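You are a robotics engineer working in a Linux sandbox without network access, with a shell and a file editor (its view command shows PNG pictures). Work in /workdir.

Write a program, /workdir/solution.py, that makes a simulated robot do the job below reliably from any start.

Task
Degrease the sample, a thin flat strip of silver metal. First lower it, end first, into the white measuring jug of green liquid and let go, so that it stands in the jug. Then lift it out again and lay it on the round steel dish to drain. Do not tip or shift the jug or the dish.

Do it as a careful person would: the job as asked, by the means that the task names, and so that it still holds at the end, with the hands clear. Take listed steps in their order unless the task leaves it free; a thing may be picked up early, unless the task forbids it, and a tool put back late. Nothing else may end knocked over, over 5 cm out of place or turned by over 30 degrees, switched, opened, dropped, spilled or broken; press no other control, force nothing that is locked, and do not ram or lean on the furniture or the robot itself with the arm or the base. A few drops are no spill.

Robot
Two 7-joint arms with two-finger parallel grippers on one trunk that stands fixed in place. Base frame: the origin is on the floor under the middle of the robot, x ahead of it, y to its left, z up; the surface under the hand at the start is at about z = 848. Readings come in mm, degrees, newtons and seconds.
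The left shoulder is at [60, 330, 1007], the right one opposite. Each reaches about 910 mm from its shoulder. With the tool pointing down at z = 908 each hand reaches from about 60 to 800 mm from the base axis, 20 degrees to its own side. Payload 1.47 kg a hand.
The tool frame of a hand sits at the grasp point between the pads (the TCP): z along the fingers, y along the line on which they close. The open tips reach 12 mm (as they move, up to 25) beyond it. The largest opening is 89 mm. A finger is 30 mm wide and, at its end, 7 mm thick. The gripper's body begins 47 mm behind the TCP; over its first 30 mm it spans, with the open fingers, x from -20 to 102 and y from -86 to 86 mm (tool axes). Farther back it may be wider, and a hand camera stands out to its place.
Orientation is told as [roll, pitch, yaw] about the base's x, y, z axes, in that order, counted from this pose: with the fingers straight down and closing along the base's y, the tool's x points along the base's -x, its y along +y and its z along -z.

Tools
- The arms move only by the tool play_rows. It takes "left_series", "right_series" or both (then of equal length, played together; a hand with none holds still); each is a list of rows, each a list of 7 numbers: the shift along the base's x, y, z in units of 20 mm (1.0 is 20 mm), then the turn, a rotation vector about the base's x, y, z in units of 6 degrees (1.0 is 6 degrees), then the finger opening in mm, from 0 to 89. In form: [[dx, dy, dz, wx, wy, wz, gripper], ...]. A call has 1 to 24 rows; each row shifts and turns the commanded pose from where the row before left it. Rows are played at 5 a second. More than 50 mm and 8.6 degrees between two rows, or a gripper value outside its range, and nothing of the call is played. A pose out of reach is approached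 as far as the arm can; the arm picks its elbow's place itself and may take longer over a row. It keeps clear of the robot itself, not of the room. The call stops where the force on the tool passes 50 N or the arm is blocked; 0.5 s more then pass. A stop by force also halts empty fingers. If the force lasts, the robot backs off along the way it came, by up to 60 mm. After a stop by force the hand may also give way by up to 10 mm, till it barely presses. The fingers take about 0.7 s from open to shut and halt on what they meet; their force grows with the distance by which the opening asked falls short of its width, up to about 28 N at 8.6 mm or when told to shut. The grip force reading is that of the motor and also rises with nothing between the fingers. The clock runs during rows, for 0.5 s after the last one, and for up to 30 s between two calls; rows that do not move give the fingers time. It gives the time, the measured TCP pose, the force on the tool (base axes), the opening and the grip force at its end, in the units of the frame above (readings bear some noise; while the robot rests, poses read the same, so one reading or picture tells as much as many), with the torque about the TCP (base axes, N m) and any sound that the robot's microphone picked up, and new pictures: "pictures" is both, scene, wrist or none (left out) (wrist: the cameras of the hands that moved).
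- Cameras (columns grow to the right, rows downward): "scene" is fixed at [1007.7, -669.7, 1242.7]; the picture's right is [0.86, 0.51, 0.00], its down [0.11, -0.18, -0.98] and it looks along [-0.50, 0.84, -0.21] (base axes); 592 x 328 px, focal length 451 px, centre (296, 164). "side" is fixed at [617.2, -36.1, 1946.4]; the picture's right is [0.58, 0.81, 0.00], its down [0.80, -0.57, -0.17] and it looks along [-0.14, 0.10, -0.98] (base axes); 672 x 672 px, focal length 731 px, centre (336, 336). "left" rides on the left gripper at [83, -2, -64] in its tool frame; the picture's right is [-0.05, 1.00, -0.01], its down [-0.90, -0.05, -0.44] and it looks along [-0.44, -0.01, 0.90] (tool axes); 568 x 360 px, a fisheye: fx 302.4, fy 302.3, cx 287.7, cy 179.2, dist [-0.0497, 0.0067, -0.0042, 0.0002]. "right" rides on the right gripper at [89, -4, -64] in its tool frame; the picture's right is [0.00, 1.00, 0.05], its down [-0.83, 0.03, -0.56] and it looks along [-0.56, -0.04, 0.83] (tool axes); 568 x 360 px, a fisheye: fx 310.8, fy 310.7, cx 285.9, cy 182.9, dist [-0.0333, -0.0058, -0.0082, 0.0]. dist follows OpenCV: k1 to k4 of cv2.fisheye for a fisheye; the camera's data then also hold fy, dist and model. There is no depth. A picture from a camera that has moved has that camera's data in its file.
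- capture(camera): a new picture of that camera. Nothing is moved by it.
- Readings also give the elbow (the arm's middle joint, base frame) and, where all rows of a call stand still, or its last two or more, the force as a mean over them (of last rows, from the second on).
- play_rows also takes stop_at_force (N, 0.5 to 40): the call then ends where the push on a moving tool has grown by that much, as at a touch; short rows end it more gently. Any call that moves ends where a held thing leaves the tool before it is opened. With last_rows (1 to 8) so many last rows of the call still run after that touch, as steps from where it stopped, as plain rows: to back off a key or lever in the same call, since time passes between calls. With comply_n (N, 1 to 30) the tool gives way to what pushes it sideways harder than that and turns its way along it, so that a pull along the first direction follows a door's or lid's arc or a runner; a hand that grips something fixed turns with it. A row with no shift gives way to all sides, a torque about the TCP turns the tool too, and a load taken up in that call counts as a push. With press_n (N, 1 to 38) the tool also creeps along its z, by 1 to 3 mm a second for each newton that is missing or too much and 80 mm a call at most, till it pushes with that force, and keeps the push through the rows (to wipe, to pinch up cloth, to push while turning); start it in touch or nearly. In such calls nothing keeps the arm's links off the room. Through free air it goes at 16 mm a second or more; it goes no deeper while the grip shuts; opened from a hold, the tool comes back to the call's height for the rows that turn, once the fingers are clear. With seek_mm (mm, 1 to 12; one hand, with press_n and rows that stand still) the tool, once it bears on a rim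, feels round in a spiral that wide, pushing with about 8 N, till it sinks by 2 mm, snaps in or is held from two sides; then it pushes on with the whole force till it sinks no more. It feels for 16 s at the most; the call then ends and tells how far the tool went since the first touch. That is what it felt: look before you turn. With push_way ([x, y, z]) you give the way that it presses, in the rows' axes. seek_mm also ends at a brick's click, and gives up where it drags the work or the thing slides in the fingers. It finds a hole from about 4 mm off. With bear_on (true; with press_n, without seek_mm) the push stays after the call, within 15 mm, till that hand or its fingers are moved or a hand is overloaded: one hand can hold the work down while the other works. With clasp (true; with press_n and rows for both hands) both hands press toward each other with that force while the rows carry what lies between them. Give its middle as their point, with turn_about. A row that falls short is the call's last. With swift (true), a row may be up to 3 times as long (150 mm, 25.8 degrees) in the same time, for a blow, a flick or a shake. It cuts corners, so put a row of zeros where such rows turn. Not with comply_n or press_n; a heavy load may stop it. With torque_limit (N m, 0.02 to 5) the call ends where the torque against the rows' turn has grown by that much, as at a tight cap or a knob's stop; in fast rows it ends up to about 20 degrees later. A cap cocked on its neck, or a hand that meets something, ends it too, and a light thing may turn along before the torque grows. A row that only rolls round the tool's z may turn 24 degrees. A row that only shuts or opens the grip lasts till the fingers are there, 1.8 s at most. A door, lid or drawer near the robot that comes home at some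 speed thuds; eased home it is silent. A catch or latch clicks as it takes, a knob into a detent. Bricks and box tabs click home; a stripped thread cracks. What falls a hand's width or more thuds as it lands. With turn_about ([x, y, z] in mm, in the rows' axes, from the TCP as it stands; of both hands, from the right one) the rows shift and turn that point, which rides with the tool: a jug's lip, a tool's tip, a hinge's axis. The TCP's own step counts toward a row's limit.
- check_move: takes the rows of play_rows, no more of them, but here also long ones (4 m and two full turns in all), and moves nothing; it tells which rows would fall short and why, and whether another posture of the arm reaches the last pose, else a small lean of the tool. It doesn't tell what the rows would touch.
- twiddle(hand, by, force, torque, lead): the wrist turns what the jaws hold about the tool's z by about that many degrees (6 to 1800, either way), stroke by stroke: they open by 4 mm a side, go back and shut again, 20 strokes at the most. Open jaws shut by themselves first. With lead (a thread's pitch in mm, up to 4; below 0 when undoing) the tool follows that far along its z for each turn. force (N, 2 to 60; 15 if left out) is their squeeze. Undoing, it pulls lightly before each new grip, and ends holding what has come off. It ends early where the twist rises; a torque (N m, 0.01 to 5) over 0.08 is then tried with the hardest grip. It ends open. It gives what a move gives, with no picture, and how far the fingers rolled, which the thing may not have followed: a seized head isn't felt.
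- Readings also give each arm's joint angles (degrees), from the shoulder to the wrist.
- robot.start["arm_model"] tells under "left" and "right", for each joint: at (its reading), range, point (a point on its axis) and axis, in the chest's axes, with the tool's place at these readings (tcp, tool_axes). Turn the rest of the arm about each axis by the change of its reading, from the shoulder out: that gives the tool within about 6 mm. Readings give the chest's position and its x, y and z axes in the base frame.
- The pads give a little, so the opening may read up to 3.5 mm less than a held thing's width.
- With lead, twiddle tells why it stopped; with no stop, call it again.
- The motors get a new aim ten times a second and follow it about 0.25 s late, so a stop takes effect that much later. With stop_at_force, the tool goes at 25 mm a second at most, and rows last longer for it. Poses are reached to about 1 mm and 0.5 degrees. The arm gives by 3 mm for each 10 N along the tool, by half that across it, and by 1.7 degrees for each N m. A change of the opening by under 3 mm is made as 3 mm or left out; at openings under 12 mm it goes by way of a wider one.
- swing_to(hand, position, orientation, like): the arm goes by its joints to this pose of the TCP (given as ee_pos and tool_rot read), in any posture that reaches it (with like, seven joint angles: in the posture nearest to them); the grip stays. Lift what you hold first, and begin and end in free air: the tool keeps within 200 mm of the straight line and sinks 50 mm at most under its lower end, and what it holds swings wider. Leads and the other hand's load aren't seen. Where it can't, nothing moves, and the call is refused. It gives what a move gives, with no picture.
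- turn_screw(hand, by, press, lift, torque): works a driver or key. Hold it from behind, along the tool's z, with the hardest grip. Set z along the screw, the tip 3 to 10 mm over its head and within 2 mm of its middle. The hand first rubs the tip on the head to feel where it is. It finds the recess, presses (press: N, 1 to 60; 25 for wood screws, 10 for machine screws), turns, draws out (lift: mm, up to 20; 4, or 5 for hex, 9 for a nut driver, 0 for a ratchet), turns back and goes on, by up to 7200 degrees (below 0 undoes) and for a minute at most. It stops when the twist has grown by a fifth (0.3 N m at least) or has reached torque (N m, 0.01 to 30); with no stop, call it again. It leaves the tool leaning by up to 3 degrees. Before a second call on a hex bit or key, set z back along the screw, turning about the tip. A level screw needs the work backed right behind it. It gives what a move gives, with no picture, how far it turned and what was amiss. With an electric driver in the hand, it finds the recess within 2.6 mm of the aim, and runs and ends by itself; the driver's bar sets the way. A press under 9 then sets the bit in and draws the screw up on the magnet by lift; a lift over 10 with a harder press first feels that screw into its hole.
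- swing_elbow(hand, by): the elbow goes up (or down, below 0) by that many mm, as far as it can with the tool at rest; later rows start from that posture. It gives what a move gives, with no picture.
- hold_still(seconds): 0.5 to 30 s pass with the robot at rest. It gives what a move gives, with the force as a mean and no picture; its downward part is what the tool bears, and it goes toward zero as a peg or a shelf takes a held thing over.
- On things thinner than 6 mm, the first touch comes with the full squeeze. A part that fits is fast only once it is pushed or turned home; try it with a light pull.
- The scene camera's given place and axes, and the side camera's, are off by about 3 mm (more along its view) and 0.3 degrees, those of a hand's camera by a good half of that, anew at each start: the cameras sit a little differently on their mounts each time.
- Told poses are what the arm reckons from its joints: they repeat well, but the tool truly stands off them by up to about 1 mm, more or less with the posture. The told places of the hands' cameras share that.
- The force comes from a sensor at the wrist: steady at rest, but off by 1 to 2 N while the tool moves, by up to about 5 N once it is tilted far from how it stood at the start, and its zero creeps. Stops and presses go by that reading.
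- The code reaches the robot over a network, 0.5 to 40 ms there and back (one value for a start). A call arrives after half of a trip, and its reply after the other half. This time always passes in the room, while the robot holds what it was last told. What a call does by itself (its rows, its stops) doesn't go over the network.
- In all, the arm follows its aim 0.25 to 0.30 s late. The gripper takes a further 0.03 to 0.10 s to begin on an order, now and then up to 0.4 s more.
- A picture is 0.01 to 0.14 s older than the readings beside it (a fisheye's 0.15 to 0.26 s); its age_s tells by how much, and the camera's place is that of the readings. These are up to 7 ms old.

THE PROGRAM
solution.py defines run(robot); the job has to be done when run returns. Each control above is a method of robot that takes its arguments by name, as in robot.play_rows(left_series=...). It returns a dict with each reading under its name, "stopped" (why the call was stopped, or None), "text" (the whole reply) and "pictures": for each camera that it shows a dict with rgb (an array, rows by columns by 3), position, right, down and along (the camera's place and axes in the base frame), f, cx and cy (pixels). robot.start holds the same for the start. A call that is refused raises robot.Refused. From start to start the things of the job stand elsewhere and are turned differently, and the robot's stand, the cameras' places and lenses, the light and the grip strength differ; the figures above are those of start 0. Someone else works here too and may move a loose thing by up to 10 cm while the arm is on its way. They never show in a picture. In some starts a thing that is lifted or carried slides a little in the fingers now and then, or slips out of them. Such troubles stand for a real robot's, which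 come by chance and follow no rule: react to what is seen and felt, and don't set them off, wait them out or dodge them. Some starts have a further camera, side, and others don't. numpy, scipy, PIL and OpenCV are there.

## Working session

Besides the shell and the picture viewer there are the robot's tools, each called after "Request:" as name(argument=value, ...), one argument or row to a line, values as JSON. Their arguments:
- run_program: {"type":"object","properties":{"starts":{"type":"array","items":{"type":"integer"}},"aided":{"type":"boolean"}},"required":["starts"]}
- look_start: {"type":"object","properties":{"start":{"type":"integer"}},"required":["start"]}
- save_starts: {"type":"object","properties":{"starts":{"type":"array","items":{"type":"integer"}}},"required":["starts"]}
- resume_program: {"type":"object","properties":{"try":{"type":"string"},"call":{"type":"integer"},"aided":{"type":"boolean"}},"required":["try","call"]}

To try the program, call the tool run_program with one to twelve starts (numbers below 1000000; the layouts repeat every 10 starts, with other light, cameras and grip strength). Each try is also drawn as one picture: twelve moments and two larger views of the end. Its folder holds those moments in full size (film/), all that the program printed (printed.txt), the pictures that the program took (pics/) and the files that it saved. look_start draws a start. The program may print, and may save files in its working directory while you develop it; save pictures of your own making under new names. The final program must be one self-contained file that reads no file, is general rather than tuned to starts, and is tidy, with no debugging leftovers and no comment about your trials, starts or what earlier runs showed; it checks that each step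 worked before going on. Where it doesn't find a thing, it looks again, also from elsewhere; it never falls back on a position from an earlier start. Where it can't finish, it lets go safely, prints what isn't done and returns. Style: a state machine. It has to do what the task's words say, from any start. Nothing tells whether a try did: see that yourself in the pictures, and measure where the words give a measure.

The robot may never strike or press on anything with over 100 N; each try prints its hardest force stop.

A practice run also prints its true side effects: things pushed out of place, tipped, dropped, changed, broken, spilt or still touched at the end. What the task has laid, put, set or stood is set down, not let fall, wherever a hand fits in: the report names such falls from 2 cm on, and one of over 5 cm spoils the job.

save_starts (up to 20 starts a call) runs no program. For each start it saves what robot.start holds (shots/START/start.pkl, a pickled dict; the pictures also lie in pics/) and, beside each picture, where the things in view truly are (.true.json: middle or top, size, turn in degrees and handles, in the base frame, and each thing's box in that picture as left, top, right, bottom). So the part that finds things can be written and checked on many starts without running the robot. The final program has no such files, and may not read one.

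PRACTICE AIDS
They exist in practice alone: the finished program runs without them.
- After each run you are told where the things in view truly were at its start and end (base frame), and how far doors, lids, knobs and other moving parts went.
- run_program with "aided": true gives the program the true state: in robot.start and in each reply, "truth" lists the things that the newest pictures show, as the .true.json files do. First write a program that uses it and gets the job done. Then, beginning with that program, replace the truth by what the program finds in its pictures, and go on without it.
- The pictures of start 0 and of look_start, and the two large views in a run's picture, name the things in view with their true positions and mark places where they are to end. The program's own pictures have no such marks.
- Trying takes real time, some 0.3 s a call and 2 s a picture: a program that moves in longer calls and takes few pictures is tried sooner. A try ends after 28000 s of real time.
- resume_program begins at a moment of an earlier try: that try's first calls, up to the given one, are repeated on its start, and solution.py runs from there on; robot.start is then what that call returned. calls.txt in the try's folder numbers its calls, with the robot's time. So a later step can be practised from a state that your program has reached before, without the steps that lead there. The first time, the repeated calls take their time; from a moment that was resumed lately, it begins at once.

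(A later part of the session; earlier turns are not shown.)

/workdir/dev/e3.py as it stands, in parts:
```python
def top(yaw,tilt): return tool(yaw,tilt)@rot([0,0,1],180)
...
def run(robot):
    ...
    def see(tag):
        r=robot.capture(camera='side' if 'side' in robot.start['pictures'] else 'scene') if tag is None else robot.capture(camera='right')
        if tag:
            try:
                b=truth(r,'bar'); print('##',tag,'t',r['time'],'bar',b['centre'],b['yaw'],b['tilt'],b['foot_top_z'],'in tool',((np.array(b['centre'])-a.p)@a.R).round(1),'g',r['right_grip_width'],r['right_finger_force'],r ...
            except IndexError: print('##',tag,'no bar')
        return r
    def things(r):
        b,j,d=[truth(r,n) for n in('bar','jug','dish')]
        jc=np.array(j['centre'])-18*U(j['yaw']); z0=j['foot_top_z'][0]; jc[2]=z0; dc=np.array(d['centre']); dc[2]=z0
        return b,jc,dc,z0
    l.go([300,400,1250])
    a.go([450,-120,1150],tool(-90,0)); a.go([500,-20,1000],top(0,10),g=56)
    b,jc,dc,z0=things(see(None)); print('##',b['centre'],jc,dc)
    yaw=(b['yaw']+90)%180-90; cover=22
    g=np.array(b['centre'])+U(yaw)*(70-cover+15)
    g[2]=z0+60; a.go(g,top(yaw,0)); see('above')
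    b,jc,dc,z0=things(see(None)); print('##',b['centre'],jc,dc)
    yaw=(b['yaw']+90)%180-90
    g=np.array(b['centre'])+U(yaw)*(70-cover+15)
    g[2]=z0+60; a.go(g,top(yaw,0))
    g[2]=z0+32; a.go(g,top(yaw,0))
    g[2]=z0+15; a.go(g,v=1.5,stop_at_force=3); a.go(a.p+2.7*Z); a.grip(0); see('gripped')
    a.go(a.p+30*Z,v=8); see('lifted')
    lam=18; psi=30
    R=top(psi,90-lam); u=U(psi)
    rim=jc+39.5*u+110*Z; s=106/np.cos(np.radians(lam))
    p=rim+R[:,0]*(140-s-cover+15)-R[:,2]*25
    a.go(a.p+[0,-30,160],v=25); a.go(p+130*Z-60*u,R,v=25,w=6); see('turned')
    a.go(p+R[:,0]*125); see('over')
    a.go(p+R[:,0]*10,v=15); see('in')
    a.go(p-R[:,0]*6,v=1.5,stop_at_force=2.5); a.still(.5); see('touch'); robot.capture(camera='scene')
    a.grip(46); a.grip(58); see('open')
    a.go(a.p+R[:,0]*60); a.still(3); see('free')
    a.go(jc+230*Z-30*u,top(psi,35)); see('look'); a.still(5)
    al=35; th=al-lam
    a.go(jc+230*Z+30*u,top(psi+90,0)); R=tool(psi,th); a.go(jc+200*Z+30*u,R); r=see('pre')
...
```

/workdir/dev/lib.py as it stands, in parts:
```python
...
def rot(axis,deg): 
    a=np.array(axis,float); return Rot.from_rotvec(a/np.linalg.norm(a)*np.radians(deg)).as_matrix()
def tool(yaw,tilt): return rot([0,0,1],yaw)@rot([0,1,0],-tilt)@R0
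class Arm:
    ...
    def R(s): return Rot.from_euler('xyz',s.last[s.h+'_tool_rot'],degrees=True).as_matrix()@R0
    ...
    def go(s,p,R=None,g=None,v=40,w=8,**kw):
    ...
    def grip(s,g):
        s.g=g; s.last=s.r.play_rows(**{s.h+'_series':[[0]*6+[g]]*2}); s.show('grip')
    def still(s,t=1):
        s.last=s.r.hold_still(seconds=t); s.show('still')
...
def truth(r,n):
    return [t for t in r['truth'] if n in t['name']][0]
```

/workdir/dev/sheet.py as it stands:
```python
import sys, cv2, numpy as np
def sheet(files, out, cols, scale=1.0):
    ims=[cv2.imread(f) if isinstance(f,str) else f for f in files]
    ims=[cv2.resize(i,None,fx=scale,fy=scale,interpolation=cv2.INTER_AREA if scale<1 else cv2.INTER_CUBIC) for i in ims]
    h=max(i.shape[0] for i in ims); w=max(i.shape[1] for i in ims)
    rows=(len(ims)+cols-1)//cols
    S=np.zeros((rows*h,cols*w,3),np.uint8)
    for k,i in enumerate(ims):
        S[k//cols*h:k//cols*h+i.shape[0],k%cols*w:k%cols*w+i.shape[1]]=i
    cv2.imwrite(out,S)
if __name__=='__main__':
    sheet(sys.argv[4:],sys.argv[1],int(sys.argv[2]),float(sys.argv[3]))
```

View /workdir/dev/a.png

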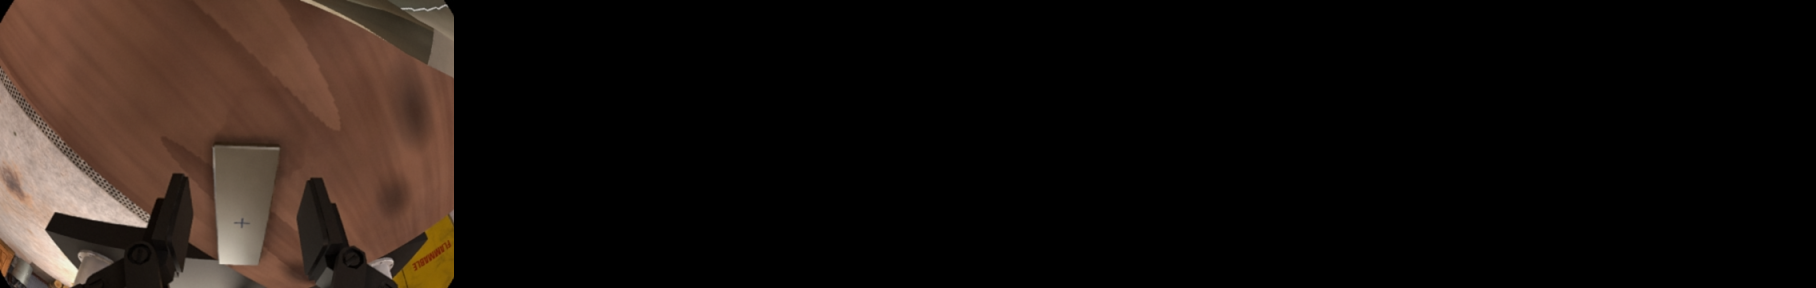

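```bash
cd /workdir; python3 - <<'E'
s=open('dev/e3.py').read()
s=s.replace("'t',r['time'],","").replace("r['right_","a.last['right_")
s=s.replace("yaw=(b['yaw']+90)%180-90","yaw=(b['yaw']+90)%180+90")
s=s.replace("a.go([450,-120,1150],tool(-90,0)); a.go([500,-20,1000],top(0,10),g=56)","a.go([400,-20,1000],tool(0,0),g=56)")
s=s.replace("a.go(a.p+[0,-30,160],v=25);","a.go(a.p+[60,-100,160],tool(-90,0),v=25,w=6);")
s+="    print('\\n'*2500)\n"
open('dev/e3.py','w').write(s)
E
cat dev/lib.py dev/e3.py > solution.py
```

```text
(no output)
```

Request:
run_program(
  starts=[0],
  aided=true,
)

```text
start 0: the program ran to its end; ended at 54 s after 51 calls; force stops 0; side effects: none; picture: runs/005_start0/film.png
truly, at the start (base frame, mm): marked flat bar middle [425.0, -7.0, 851.0], turned -1.0 degrees; measuring jug middle [638.0, -18.0, 903.0], turned 27.0 degrees; steel parts dish middle [794.0, 87.0, 869.0], turned 111.0 degrees
truly, at the end (base frame, mm): marked flat bar middle [641.0, -15.0, 919.0], turned -151.0 degrees; measuring jug middle [638.0, -18.0, 903.0], turned 27.0 degrees; steel parts dish middle [794.0, 87.0, 869.0], turned 111.0 degrees; wire brush middle [856.0, -217.0, 868.0], turned 81.0 degrees; sanding block middle [570.0, -299.0, 863.0], turned -78.0 degrees
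```

```bash
cd /workdir; d=$(ls -d runs/* | tail -1); grep . $d/printed.txt | cut -c1-190 ;  python3 dev/sheet.py dev/a.png 4 .8 $(ls $d/pics/*.png | grep -v -e 000_ -e side)
```

```text
go t 2.0 [299.6, 400.3, 1249.7] [-0.2, 0.0, 0.0] F [0.2, -0.7, -0.2] T [0.1, 0.03, 0.0] g 89.0 0.0 [51.8, -42.5, -28.4, 94.9, -22.0, 121.9, -162.1] None
go t 4.2 [400.1, -20.4, 1000.5] [-0.1, 0.0, 0.0] F [0.5, -0.6, 0.0] T [0.08, 0.07, 0.0] g 56.0 0.0 [69.1, -3.3, -26.2, 114.7, -1.6, 68.3, -136.4] None
## [425.0, -7.0, 851.0] [621.96188256 -26.171829   848.        ] [794.  87. 848.]
go t 5.4 [361.8, -5.6, 907.8] [-0.2, 0.1, -1.0] F [-0.6, 0.0, -0.1] T [0.0, -0.08, 0.0] g 56.0 0.2 [69.9, -0.8, -22.8, 128.0, -0.5, 53.0, -131.6] None
## above bar [425.0, -7.0, 851.0] -1.0 0 [848.0, 854.0] in tool [-63.3  -0.1  56.7] g 56.0 0.2 [-0.6, 0.0, -0.1]
## [425.0, -7.0, 851.0] [621.96188256 -26.171829   848.        ] [794.  87. 848.]
go t 6.3 [361.6, -5.8, 907.6] [0.1, -0.3, -1.0] F [0.0, -0.6, -0.5] T [0.09, 0.0, 0.0] g 56.0 0.0 [69.9, -1.2, -22.7, 128.6, -0.8, 52.2, -131.3] None
go t 7.0 [363.0, -6.3, 880.5] [0.2, 0.3, -1.0] F [0.3, -0.2, 0.3] T [0.02, 0.01, 0.0] g 56.0 0.0 [69.3, 1.8, -22.6, 130.3, 1.3, 48.1, -133.2] None
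go t 9.5 [362.3, -5.9, 870.1] [0.1, 0.2, -1.0] F [0.0, -0.5, 0.3] T [0.02, 0.02, 0.0] g 56.0 0.7 [69.1, 2.9, -22.3, 131.0, 1.8, 46.4, -133.4] stopped in row 10 (right hand): the force on the
go t 10.3 [362.1, -5.9, 872.5] [0.2, 0.2, -1.0] F [-0.1, 0.0, -0.1] T [-0.01, -0.02, 0.0] g 56.0 0.1 [69.1, 2.5, -22.3, 130.9, 1.7, 46.7, -133.4] None
grip t 11.7 [361.9, -6.0, 872.4] [0.2, 0.2, -0.9] F [-0.2, -0.5, -0.3] T [0.0, -0.2, -0.07] g 40.0 28.0 [69.1, 2.5, -22.3, 130.9, 1.7, 46.7, -133.4] None
## gripped bar [425.0, -7.0, 851.0] -1.0 0 [848.0, 854.0] in tool [-63.2  -0.1  21.2] g 40.0 28.0 [-0.2, -0.5, -0.3]
go t 13.1 [361.7, -6.5, 902.8] [0.2, 0.4, -0.9] F [-0.1, -0.3, -3.1] T [0.06, 0.15, -0.01] g 40.0 28.4 [68.7, -0.5, -21.9, 128.7, 0.3, 52.0, -132.4] None
## lifted bar [425.0, -7.0, 881.0] -1.0 0 [878.0, 884.0] in tool [-63.5   0.4  21.4] g 40.0 28.4 [-0.1, -0.3, -3.1]
go t 16.9 [422.4, -106.2, 1063.5] [0.0, 0.0, -90.0] F [0.5, -0.4, -2.5] T [0.21, 0.06, 0.01] g 40.0 27.4 [54.5, -11.2, -20.5, 112.2, -4.0, 78.3, -54.8] None
go t 20.7 [588.8, -46.1, 1116.6] [0.6, 71.8, -149.3] F [-0.1, -0.8, -2.9] T [0.0, 0.03, 0.05] g 40.0 27.9 [108.1, -9.9, -73.0, 135.1, 18.4, -26.1, -24.2] None
## turned bar [589.0, -46.0, 1050.0] -149.0 72 [982.0, 1117.0] in tool [-63.2  -0.2  21. ] g 40.0 27.9 [-0.1, -0.8, -2.9]
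go t 22.0 [674.4, 4.7, 1105.0] [0.1, 71.8, -149.7] F [-0.2, -0.5, -2.4] T [-0.03, 0.07, 0.01] g 40.0 28.2 [172.8, -21.8, -131.8, 111.7, 32.7, -24.6, -43.2] None
## over bar [675.0, 5.0, 1038.0] -150.0 72 [971.0, 1106.0] in tool [-63.4   0.   21.6] g 40.0 28.2 [-0.2, -0.5, -2.4]
go t 24.2 [643.9, -14.1, 995.1] [0.1, 71.7, -149.8] F [-0.2, -0.6, -2.2] T [-0.03, 0.08, 0.03] g 40.0 28.1 [163.4, -36.4, -122.2, 124.3, 19.6, -44.0, -42.1] None
## in bar [644.0, -14.0, 928.0] -150.0 72 [861.0, 996.0] in tool [-63.7  -0.1  21.2] g 40.0 28.1 [-0.2, -0.6, -2.2]
go t 26.8 [640.8, -15.1, 986.0] [0.1, 71.7, -149.8] F [0.3, -0.5, 0.1] T [-0.04, 0.08, 0.0] g 40.0 27.8 [163.5, -37.7, -122.3, 125.1, 18.7, -45.5, -42.2] stopped in row 10 (right hand): the 
still t 27.8 [640.8, -15.1, 986.0] [0.1, 71.7, -149.7] F [0.3, -0.4, 0.0] T [-0.04, 0.07, -0.01] g 40.0 28.1 [163.5, -37.7, -122.3, 125.1, 18.7, -45.5, -42.2] None
## touch bar [641.0, -15.0, 919.0] -150.0 72 [852.0, 987.0] in tool [-63.5  -0.   21.2] g 40.0 28.1 [0.3, -0.4, 0.0]
grip t 29.0 [640.8, -15.1, 986.0] [0.1, 71.7, -149.7] F [-0.2, -0.3, 0.0] T [-0.03, 0.07, -0.01] g 45.4 0.1 [163.5, -37.7, -122.3, 125.1, 18.7, -45.5, -42.2] None
grip t 30.2 [640.8, -15.1, 986.0] [0.1, 71.7, -149.7] F [-0.2, -0.2, 0.0] T [-0.04, 0.06, -0.01] g 57.6 0.0 [163.5, -37.7, -122.3, 125.1, 18.7, -45.5, -42.2] None
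## open bar [641.0, -15.0, 919.0] -151.0 71 [852.0, 986.0] in tool [-63.5  -0.   21.2] g 57.6 0.0 [-0.2, -0.2, 0.0]
go t 31.2 [657.4, -6.3, 1042.8] [0.1, 71.7, -149.8] F [0.1, -0.4, 0.6] T [-0.07, 0.13, 0.01] g 57.6 0.1 [164.1, -30.5, -121.6, 119.5, 26.3, -36.2, -44.3] None
still t 34.7 [657.0, -5.8, 1042.9] [0.1, 71.7, -149.7] F [-0.2, -0.5, 0.0] T [-0.02, 0.06, 0.01] g 57.6 0.1 [164.1, -30.6, -121.5, 119.5, 26.3, -36.3, -44.3] None
## free bar [641.0, -15.0, 919.0] -151.0 71 [852.0, 986.0] in tool [-123.4   -0.2   21.4] g 57.6 0.1 [-0.2, -0.5, 0.0]
go t 37.1 [596.1, -41.0, 1078.0] [-0.3, 35.1, -150.4] F [0.3, -0.8, -0.3] T [0.08, 0.05, 0.06] g 57.6 0.1 [172.9, -50.5, -92.6, 65.4, 109.0, -73.4, -147.1] None
## look bar [641.0, -15.0, 919.0] -151.0 71 [852.0, 986.0] in tool [-49.    0.4 159.9] g 57.6 0.1 [0.3, -0.8, -0.3]
still t 42.7 [596.0, -41.1, 1077.8] [-0.1, 35.1, -150.5] F [0.3, -0.2, -0.2] T [0.01, 0.05, 0.03] g 57.6 0.0 [173.0, -50.5, -92.7, 65.4, 108.9, -73.6, -147.0] None
go t 43.5 [598.5, -40.9, 1078.6] [1.3, 33.8, -145.1] F [-0.1, 0.1, -0.2] T [-0.02, 0.0, -0.01] g 57.6 0.1 [175.2, -52.5, -91.8, 60.4, 109.0, -75.9, -154.8] None
go t 44.5 [601.7, -41.4, 1077.2] [5.7, 33.3, -136.0] F [0.0, -0.2, 0.3] T [-0.01, 0.06, 0.02] g 57.6 0.0 [175.7, -53.9, -90.8, 58.6, 108.1, -76.7, -163.7] None
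## pre bar [641.0, -15.0, 919.0] -151.0 71 [852.0, 986.0] in tool [-47.9  -7.4 157.9] g 57.6 0.0 [0.0, -0.2, 0.3]
go t 45.5 [602.8, -39.3, 1073.5] [11.0, 32.1, -122.6] F [0.2, -0.6, -0.1] T [0.06, 0.05, 0.04] g 57.6 0.0 [175.3, -57.7, -84.8, 58.4, 103.6, -78.9, -175.3] None
go t 46.3 [602.6, -39.9, 1071.3] [11.4, 31.9, -121.4] F [-0.1, -0.3, 0.1] T [0.01, 0.02, 0.01] g 57.6 0.1 [175.5, -61.8, -77.9, 59.4, 96.5, -82.5, -175.2] None
grip t 47.6 [602.8, -40.0, 1072.3] [11.6, 31.8, -121.1] F [-0.2, -0.3, -0.1] T [0.02, 0.0, 0.0] g 0.0 22.8 [175.5, -61.8, -78.0, 59.2, 96.6, -82.5, -175.6] None
## regrip bar [641.0, -15.0, 919.0] -151.0 71 [852.0, 986.0] in tool [-45.8 -11.2 152.8] g 0.0 22.8 [-0.2, -0.3, -0.1]
go t 48.5 [602.8, -40.2, 1074.3] [11.6, 31.8, -121.1] F [-0.1, -0.2, -0.2] T [0.02, 0.01, 0.0] g 0.0 22.5 [175.9, -61.6, -77.9, 58.4, 96.6, -82.8, -175.9] None
## out bar [641.0, -15.0, 919.0] -151.0 71 [852.0, 986.0] in tool [-46.7 -11.6 154.6] g 0.0 22.5 [-0.1, -0.2, -0.2]
go t 49.3 [601.6, -42.1, 1073.9] [12.0, 31.6, -120.4] F [0.3, -0.1, -0.2] T [0.0, 0.06, 0.01] g 0.0 22.7 [175.8, -63.8, -74.1, 59.7, 92.7, -85.0, -175.8] None
go t 51.3 [559.2, -200.4, 1049.7] [-0.1, 42.2, -150.1] F [0.0, -0.3, -0.3] T [0.0, 0.02, 0.0] g 0.0 22.7 [129.5, -66.9, -62.4, 111.7, 95.0, -72.4, -138.0] None
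## flat bar [641.0, -15.0, 919.0] -151.0 71 [852.0, 986.0] in tool [  33.2 -119.6  206.7] g 0.0 22.7 [0.0, -0.3, -0.3]
go t 53.7 [667.8, -39.7, 1050.3] [0.0, 42.1, -150.0] F [-0.3, -0.4, -0.4] T [0.03, -0.03, 0.02] g 0.0 22.9 [175.5, -62.6, -85.2, 58.1, 92.0, -70.5, -151.4] None
## flat2 bar [641.0, -15.0, 919.0] -151.0 71 [852.0, 986.0] in tool [-96.1 -34.8  90.1] g 0.0 22.9 [-0.3, -0.4, -0.4]
## [641.0, -15.0, 919.0] [621.96188256 -26.171829   848.        ] [794.  87. 848.]
```

View /workdir/dev/a.png

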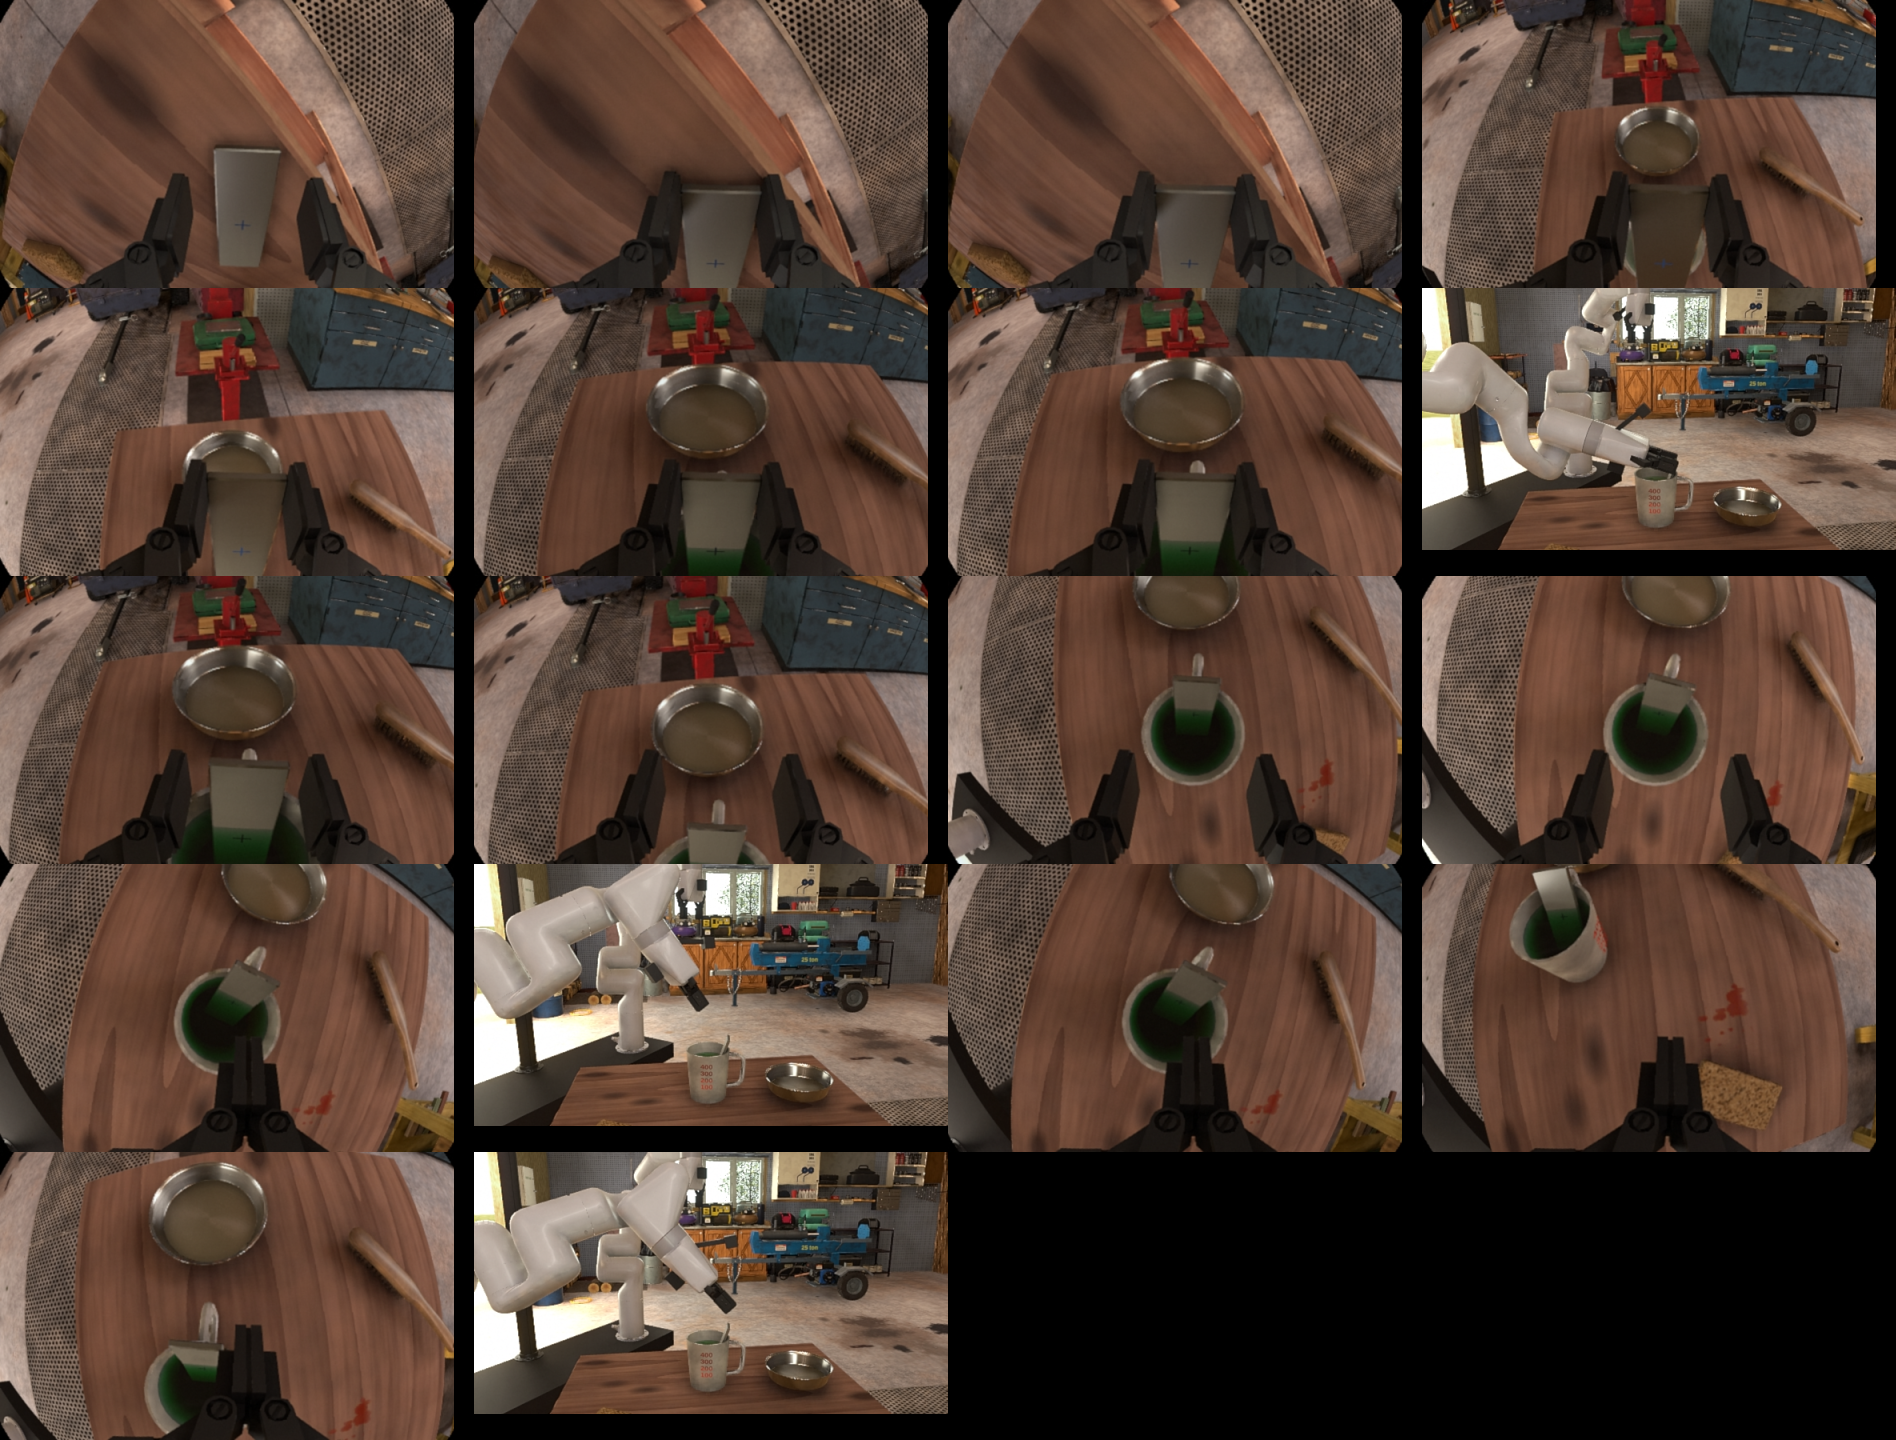

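```bash
cd /workdir
cat > dev/e4.py <<'E'
def top(yaw,tilt): return tool(yaw,tilt)@rot([0,0,1],180)
def U(a): return np.array([np.cos(np.radians(a)),np.sin(np.radians(a)),0])
Z=np.array([0,0,1.])
def run(robot):
    a=Arm(robot,'right'); l=Arm(robot,'left')
    Arm.show=lambda s,t='': (print('  stop:',s.last['stopped'][:150]) if s.last['stopped'] and 'as was asked' not in s.last['stopped'] else None)
    print(list(robot.start['pictures']))
    def see(tag):
        r=a.last
        b=truth(r,'bar'); print('##',tag,r['time'],'bar',b['centre'],b['yaw'],b['tilt'],'in tool',((np.array(b['centre'])-a.p)@a.R).round(1),'g',r['right_grip_width'],r['right_finger_force'],r['right_wrist_force'],[(k,v) for k,v in r.items() if 'sound' in k or 'hear' in k])
    l.go([300,400,1250])
    a.go([400,-20,1000],tool(0,0),g=56)
    for tilt in (0,15,30,0):
        for k in range(2):
            b=truth(a.last,'bar'); z0=b['foot_top_z'][0]
            yaw=(b['yaw']+90)%180-90; R=tool(yaw,tilt)
            corner=np.array(b['centre'])-U(yaw)*(78 if tilt==0 else 66); corner[2]=z0
            g=corner-R@[15,0,24.3]
            a.go(g+Z*(40 if k==0 else 5),R,g=56); see('above')
        a.go(g-Z*10,v=1.5,stop_at_force=3); a.go(a.p+2.5*Z); a.grip(0); see(f'gripped {tilt}')
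        p=a.p
        a.go(a.p+15*Z,v=8); see('lifted')
        a.still(3); see('still')
        a.go(a.p+[0,-80,40],v=20); see('moved')
        a.go(a.p+[0,0,100],v=20); see('moved')
        q=np.array(a.last['right_joint angles']); 
        a.last=robot.swing_to(hand='right',position=[450,-130,1050],orientation=[0,0,-100],like=[27,0,0,100,0,80,-50]); see('swung'); print(q,a.last['right_joint angles'],a.last['stopped'])
        a.last=robot.swing_to(hand='right',position=[float(x) for x in p+60*Z],orientation=[0,-tilt,yaw],like=[float(x) for x in q]); see('swung'); print(a.last['right_joint angles'],a.last['stopped'])
        a.go(p+4*Z,R); a.go(p-3*Z,v=1.5,stop_at_force=3); see('down'); a.grip(56); a.go(a.p+40*Z)
    print('\n'*2500)
E
cat dev/lib.py dev/e4.py > solution.py
```

```text
(no output)
```

Request:
run_program(
  starts=[10,20,30,40,50,60,70,80],
  aided=true,
)

```text
start 10: the program ran to its end; ended at 95 s after 62 calls; force stops 0; side effects: none; picture: runs/006_start10/film.png
truly, at the start (base frame, mm): marked flat bar middle [425.0, -7.0, 851.0], turned -1.0 degrees; measuring jug middle [638.0, -18.0, 903.0], turned 27.0 degrees; steel parts dish middle [794.0, 87.0, 869.0], turned 111.0 degrees; sanding block middle [570.0, -299.0, 863.0], turned -78.0 degrees
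truly, at the end (base frame, mm): marked flat bar middle [393.0, -81.0, 851.0], turned -2.0 degrees; measuring jug middle [638.0, -18.0, 903.0], turned 27.0 degrees; steel parts dish middle [794.0, 87.0, 869.0], turned 111.0 degrees; sanding block middle [570.0, -299.0, 863.0], turned -78.0 degrees

start 20: the program ran to its end; ended at 96 s after 62 calls; force stops 0; side effects: none; picture: runs/006_start20/film.png
truly, at the start (base frame, mm): marked flat bar middle [425.0, -7.0, 851.0], turned -1.0 degrees; measuring jug middle [638.0, -18.0, 903.0], turned 27.0 degrees; steel parts dish middle [794.0, 87.0, 869.0], turned 111.0 degrees
truly, at the end (base frame, mm): marked flat bar middle [501.0, -51.0, 851.0], turned -1.0 degrees; measuring jug middle [638.0, -18.0, 903.0], turned 27.0 degrees; steel parts dish middle [794.0, 87.0, 869.0], turned 111.0 degrees; sanding block middle [570.0, -299.0, 863.0], turned -78.0 degrees; wire brush middle [856.0, -217.0, 868.0], turned 81.0 degrees

start 30: the program ran to its end; ended at 94 s after 62 calls; force stops 0; side effects: none; picture: runs/006_start30/film.png
truly, at the start (base frame, mm): marked flat bar middle [425.0, -7.0, 851.0], turned -1.0 degrees; measuring jug middle [638.0, -18.0, 903.0], turned 27.0 degrees; steel parts dish middle [794.0, 87.0, 869.0], turned 111.0 degrees; sanding block middle [570.0, -299.0, 863.0], turned -78.0 degrees
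truly, at the end (base frame, mm): marked flat bar middle [426.0, -5.0, 851.0], turned -2.0 degrees; measuring jug middle [638.0, -18.0, 903.0], turned 27.0 degrees; steel parts dish middle [794.0, 87.0, 869.0], turned 111.0 degrees; sanding block middle [570.0, -299.0, 863.0], turned -78.0 degrees

start 40: the program ran to its end; ended at 93 s after 62 calls; force stops 2, the hardest at 78 N; side effects: flat bar on the floor; picture: runs/006_start40/film.png
truly, at the start (base frame, mm): marked flat bar middle [425.0, -7.0, 851.0], turned -1.0 degrees; measuring jug middle [638.0, -18.0, 903.0], turned 27.0 degrees; steel parts dish middle [794.0, 87.0, 869.0], turned 111.0 degrees; sanding block middle [570.0, -299.0, 863.0], turned -78.0 degrees
truly, at the end (base frame, mm): marked flat bar middle [542.0, -758.0, 1.0], turned 124.0 degrees; measuring jug middle [638.0, -18.0, 903.0], turned 27.0 degrees; steel parts dish middle [794.0, 87.0, 869.0], turned 111.0 degrees; sanding block middle [570.0, -299.0, 863.0], turned -78.0 degrees

start 50: the program ran to its end; ended at 94 s after 62 calls; force stops 0; side effects: none; picture: runs/006_start50/film.png
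truly, at the start (base frame, mm): marked flat bar middle [425.0, -7.0, 851.0], turned -1.0 degrees; measuring jug middle [638.0, -18.0, 903.0], turned 27.0 degrees; steel parts dish middle [794.0, 87.0, 869.0], turned 111.0 degrees
truly, at the end (base frame, mm): marked flat bar middle [367.0, -43.0, 851.0], turned 0.0 degrees; measuring jug middle [638.0, -18.0, 903.0], turned 27.0 degrees; steel parts dish middle [794.0, 87.0, 869.0], turned 111.0 degrees; sanding block middle [570.0, -299.0, 863.0], turned -78.0 degrees

start 60: the program ran to its end; ended at 96 s after 62 calls; force stops 0; side effects: none; picture: runs/006_start60/film.png
truly, at the start (base frame, mm): marked flat bar middle [425.0, -7.0, 851.0], turned -1.0 degrees; measuring jug middle [638.0, -18.0, 903.0], turned 27.0 degrees; steel parts dish middle [794.0, 87.0, 869.0], turned 111.0 degrees; sanding block middle [570.0, -299.0, 863.0], turned -78.0 degrees
truly, at the end (base frame, mm): marked flat bar middle [420.0, -5.0, 851.0], turned 0.0 degrees; measuring jug middle [638.0, -18.0, 903.0], turned 27.0 degrees; steel parts dish middle [794.0, 87.0, 869.0], turned 111.0 degrees; sanding block middle [570.0, -299.0, 863.0], turned -78.0 degrees

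start 70: the program ran to its end; ended at 94 s after 62 calls; force stops 0; side effects: none; picture: runs/006_start70/film.png
truly, at the start (base frame, mm): marked flat bar middle [425.0, -7.0, 851.0], turned -1.0 degrees; measuring jug middle [638.0, -18.0, 903.0], turned 27.0 degrees; steel parts dish middle [794.0, 87.0, 869.0], turned 111.0 degrees; sanding block middle [570.0, -299.0, 863.0], turned -78.0 degrees
truly, at the end (base frame, mm): marked flat bar middle [423.0, -8.0, 851.0], turned -1.0 degrees; measuring jug middle [638.0, -18.0, 903.0], turned 27.0 degrees; steel parts dish middle [794.0, 87.0, 869.0], turned 111.0 degrees; sanding block middle [570.0, -299.0, 863.0], turned -78.0 degrees

start 80: the program ran to its end; ended at 93 s after 62 calls; force stops 0; side effects: none; picture: runs/006_start80/film.png
truly, at the start (base frame, mm): marked flat bar middle [425.0, -7.0, 851.0], turned -1.0 degrees; measuring jug middle [638.0, -18.0, 903.0], turned 27.0 degrees; steel parts dish middle [794.0, 87.0, 869.0], turned 111.0 degrees
truly, at the end (base frame, mm): marked flat bar middle [306.0, -139.0, 851.0], turned -10.0 degrees; measuring jug middle [638.0, -18.0, 903.0], turned 27.0 degrees; steel parts dish middle [794.0, 87.0, 869.0], turned 111.0 degrees; sanding block middle [570.0, -299.0, 863.0], turned -78.0 degrees
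```

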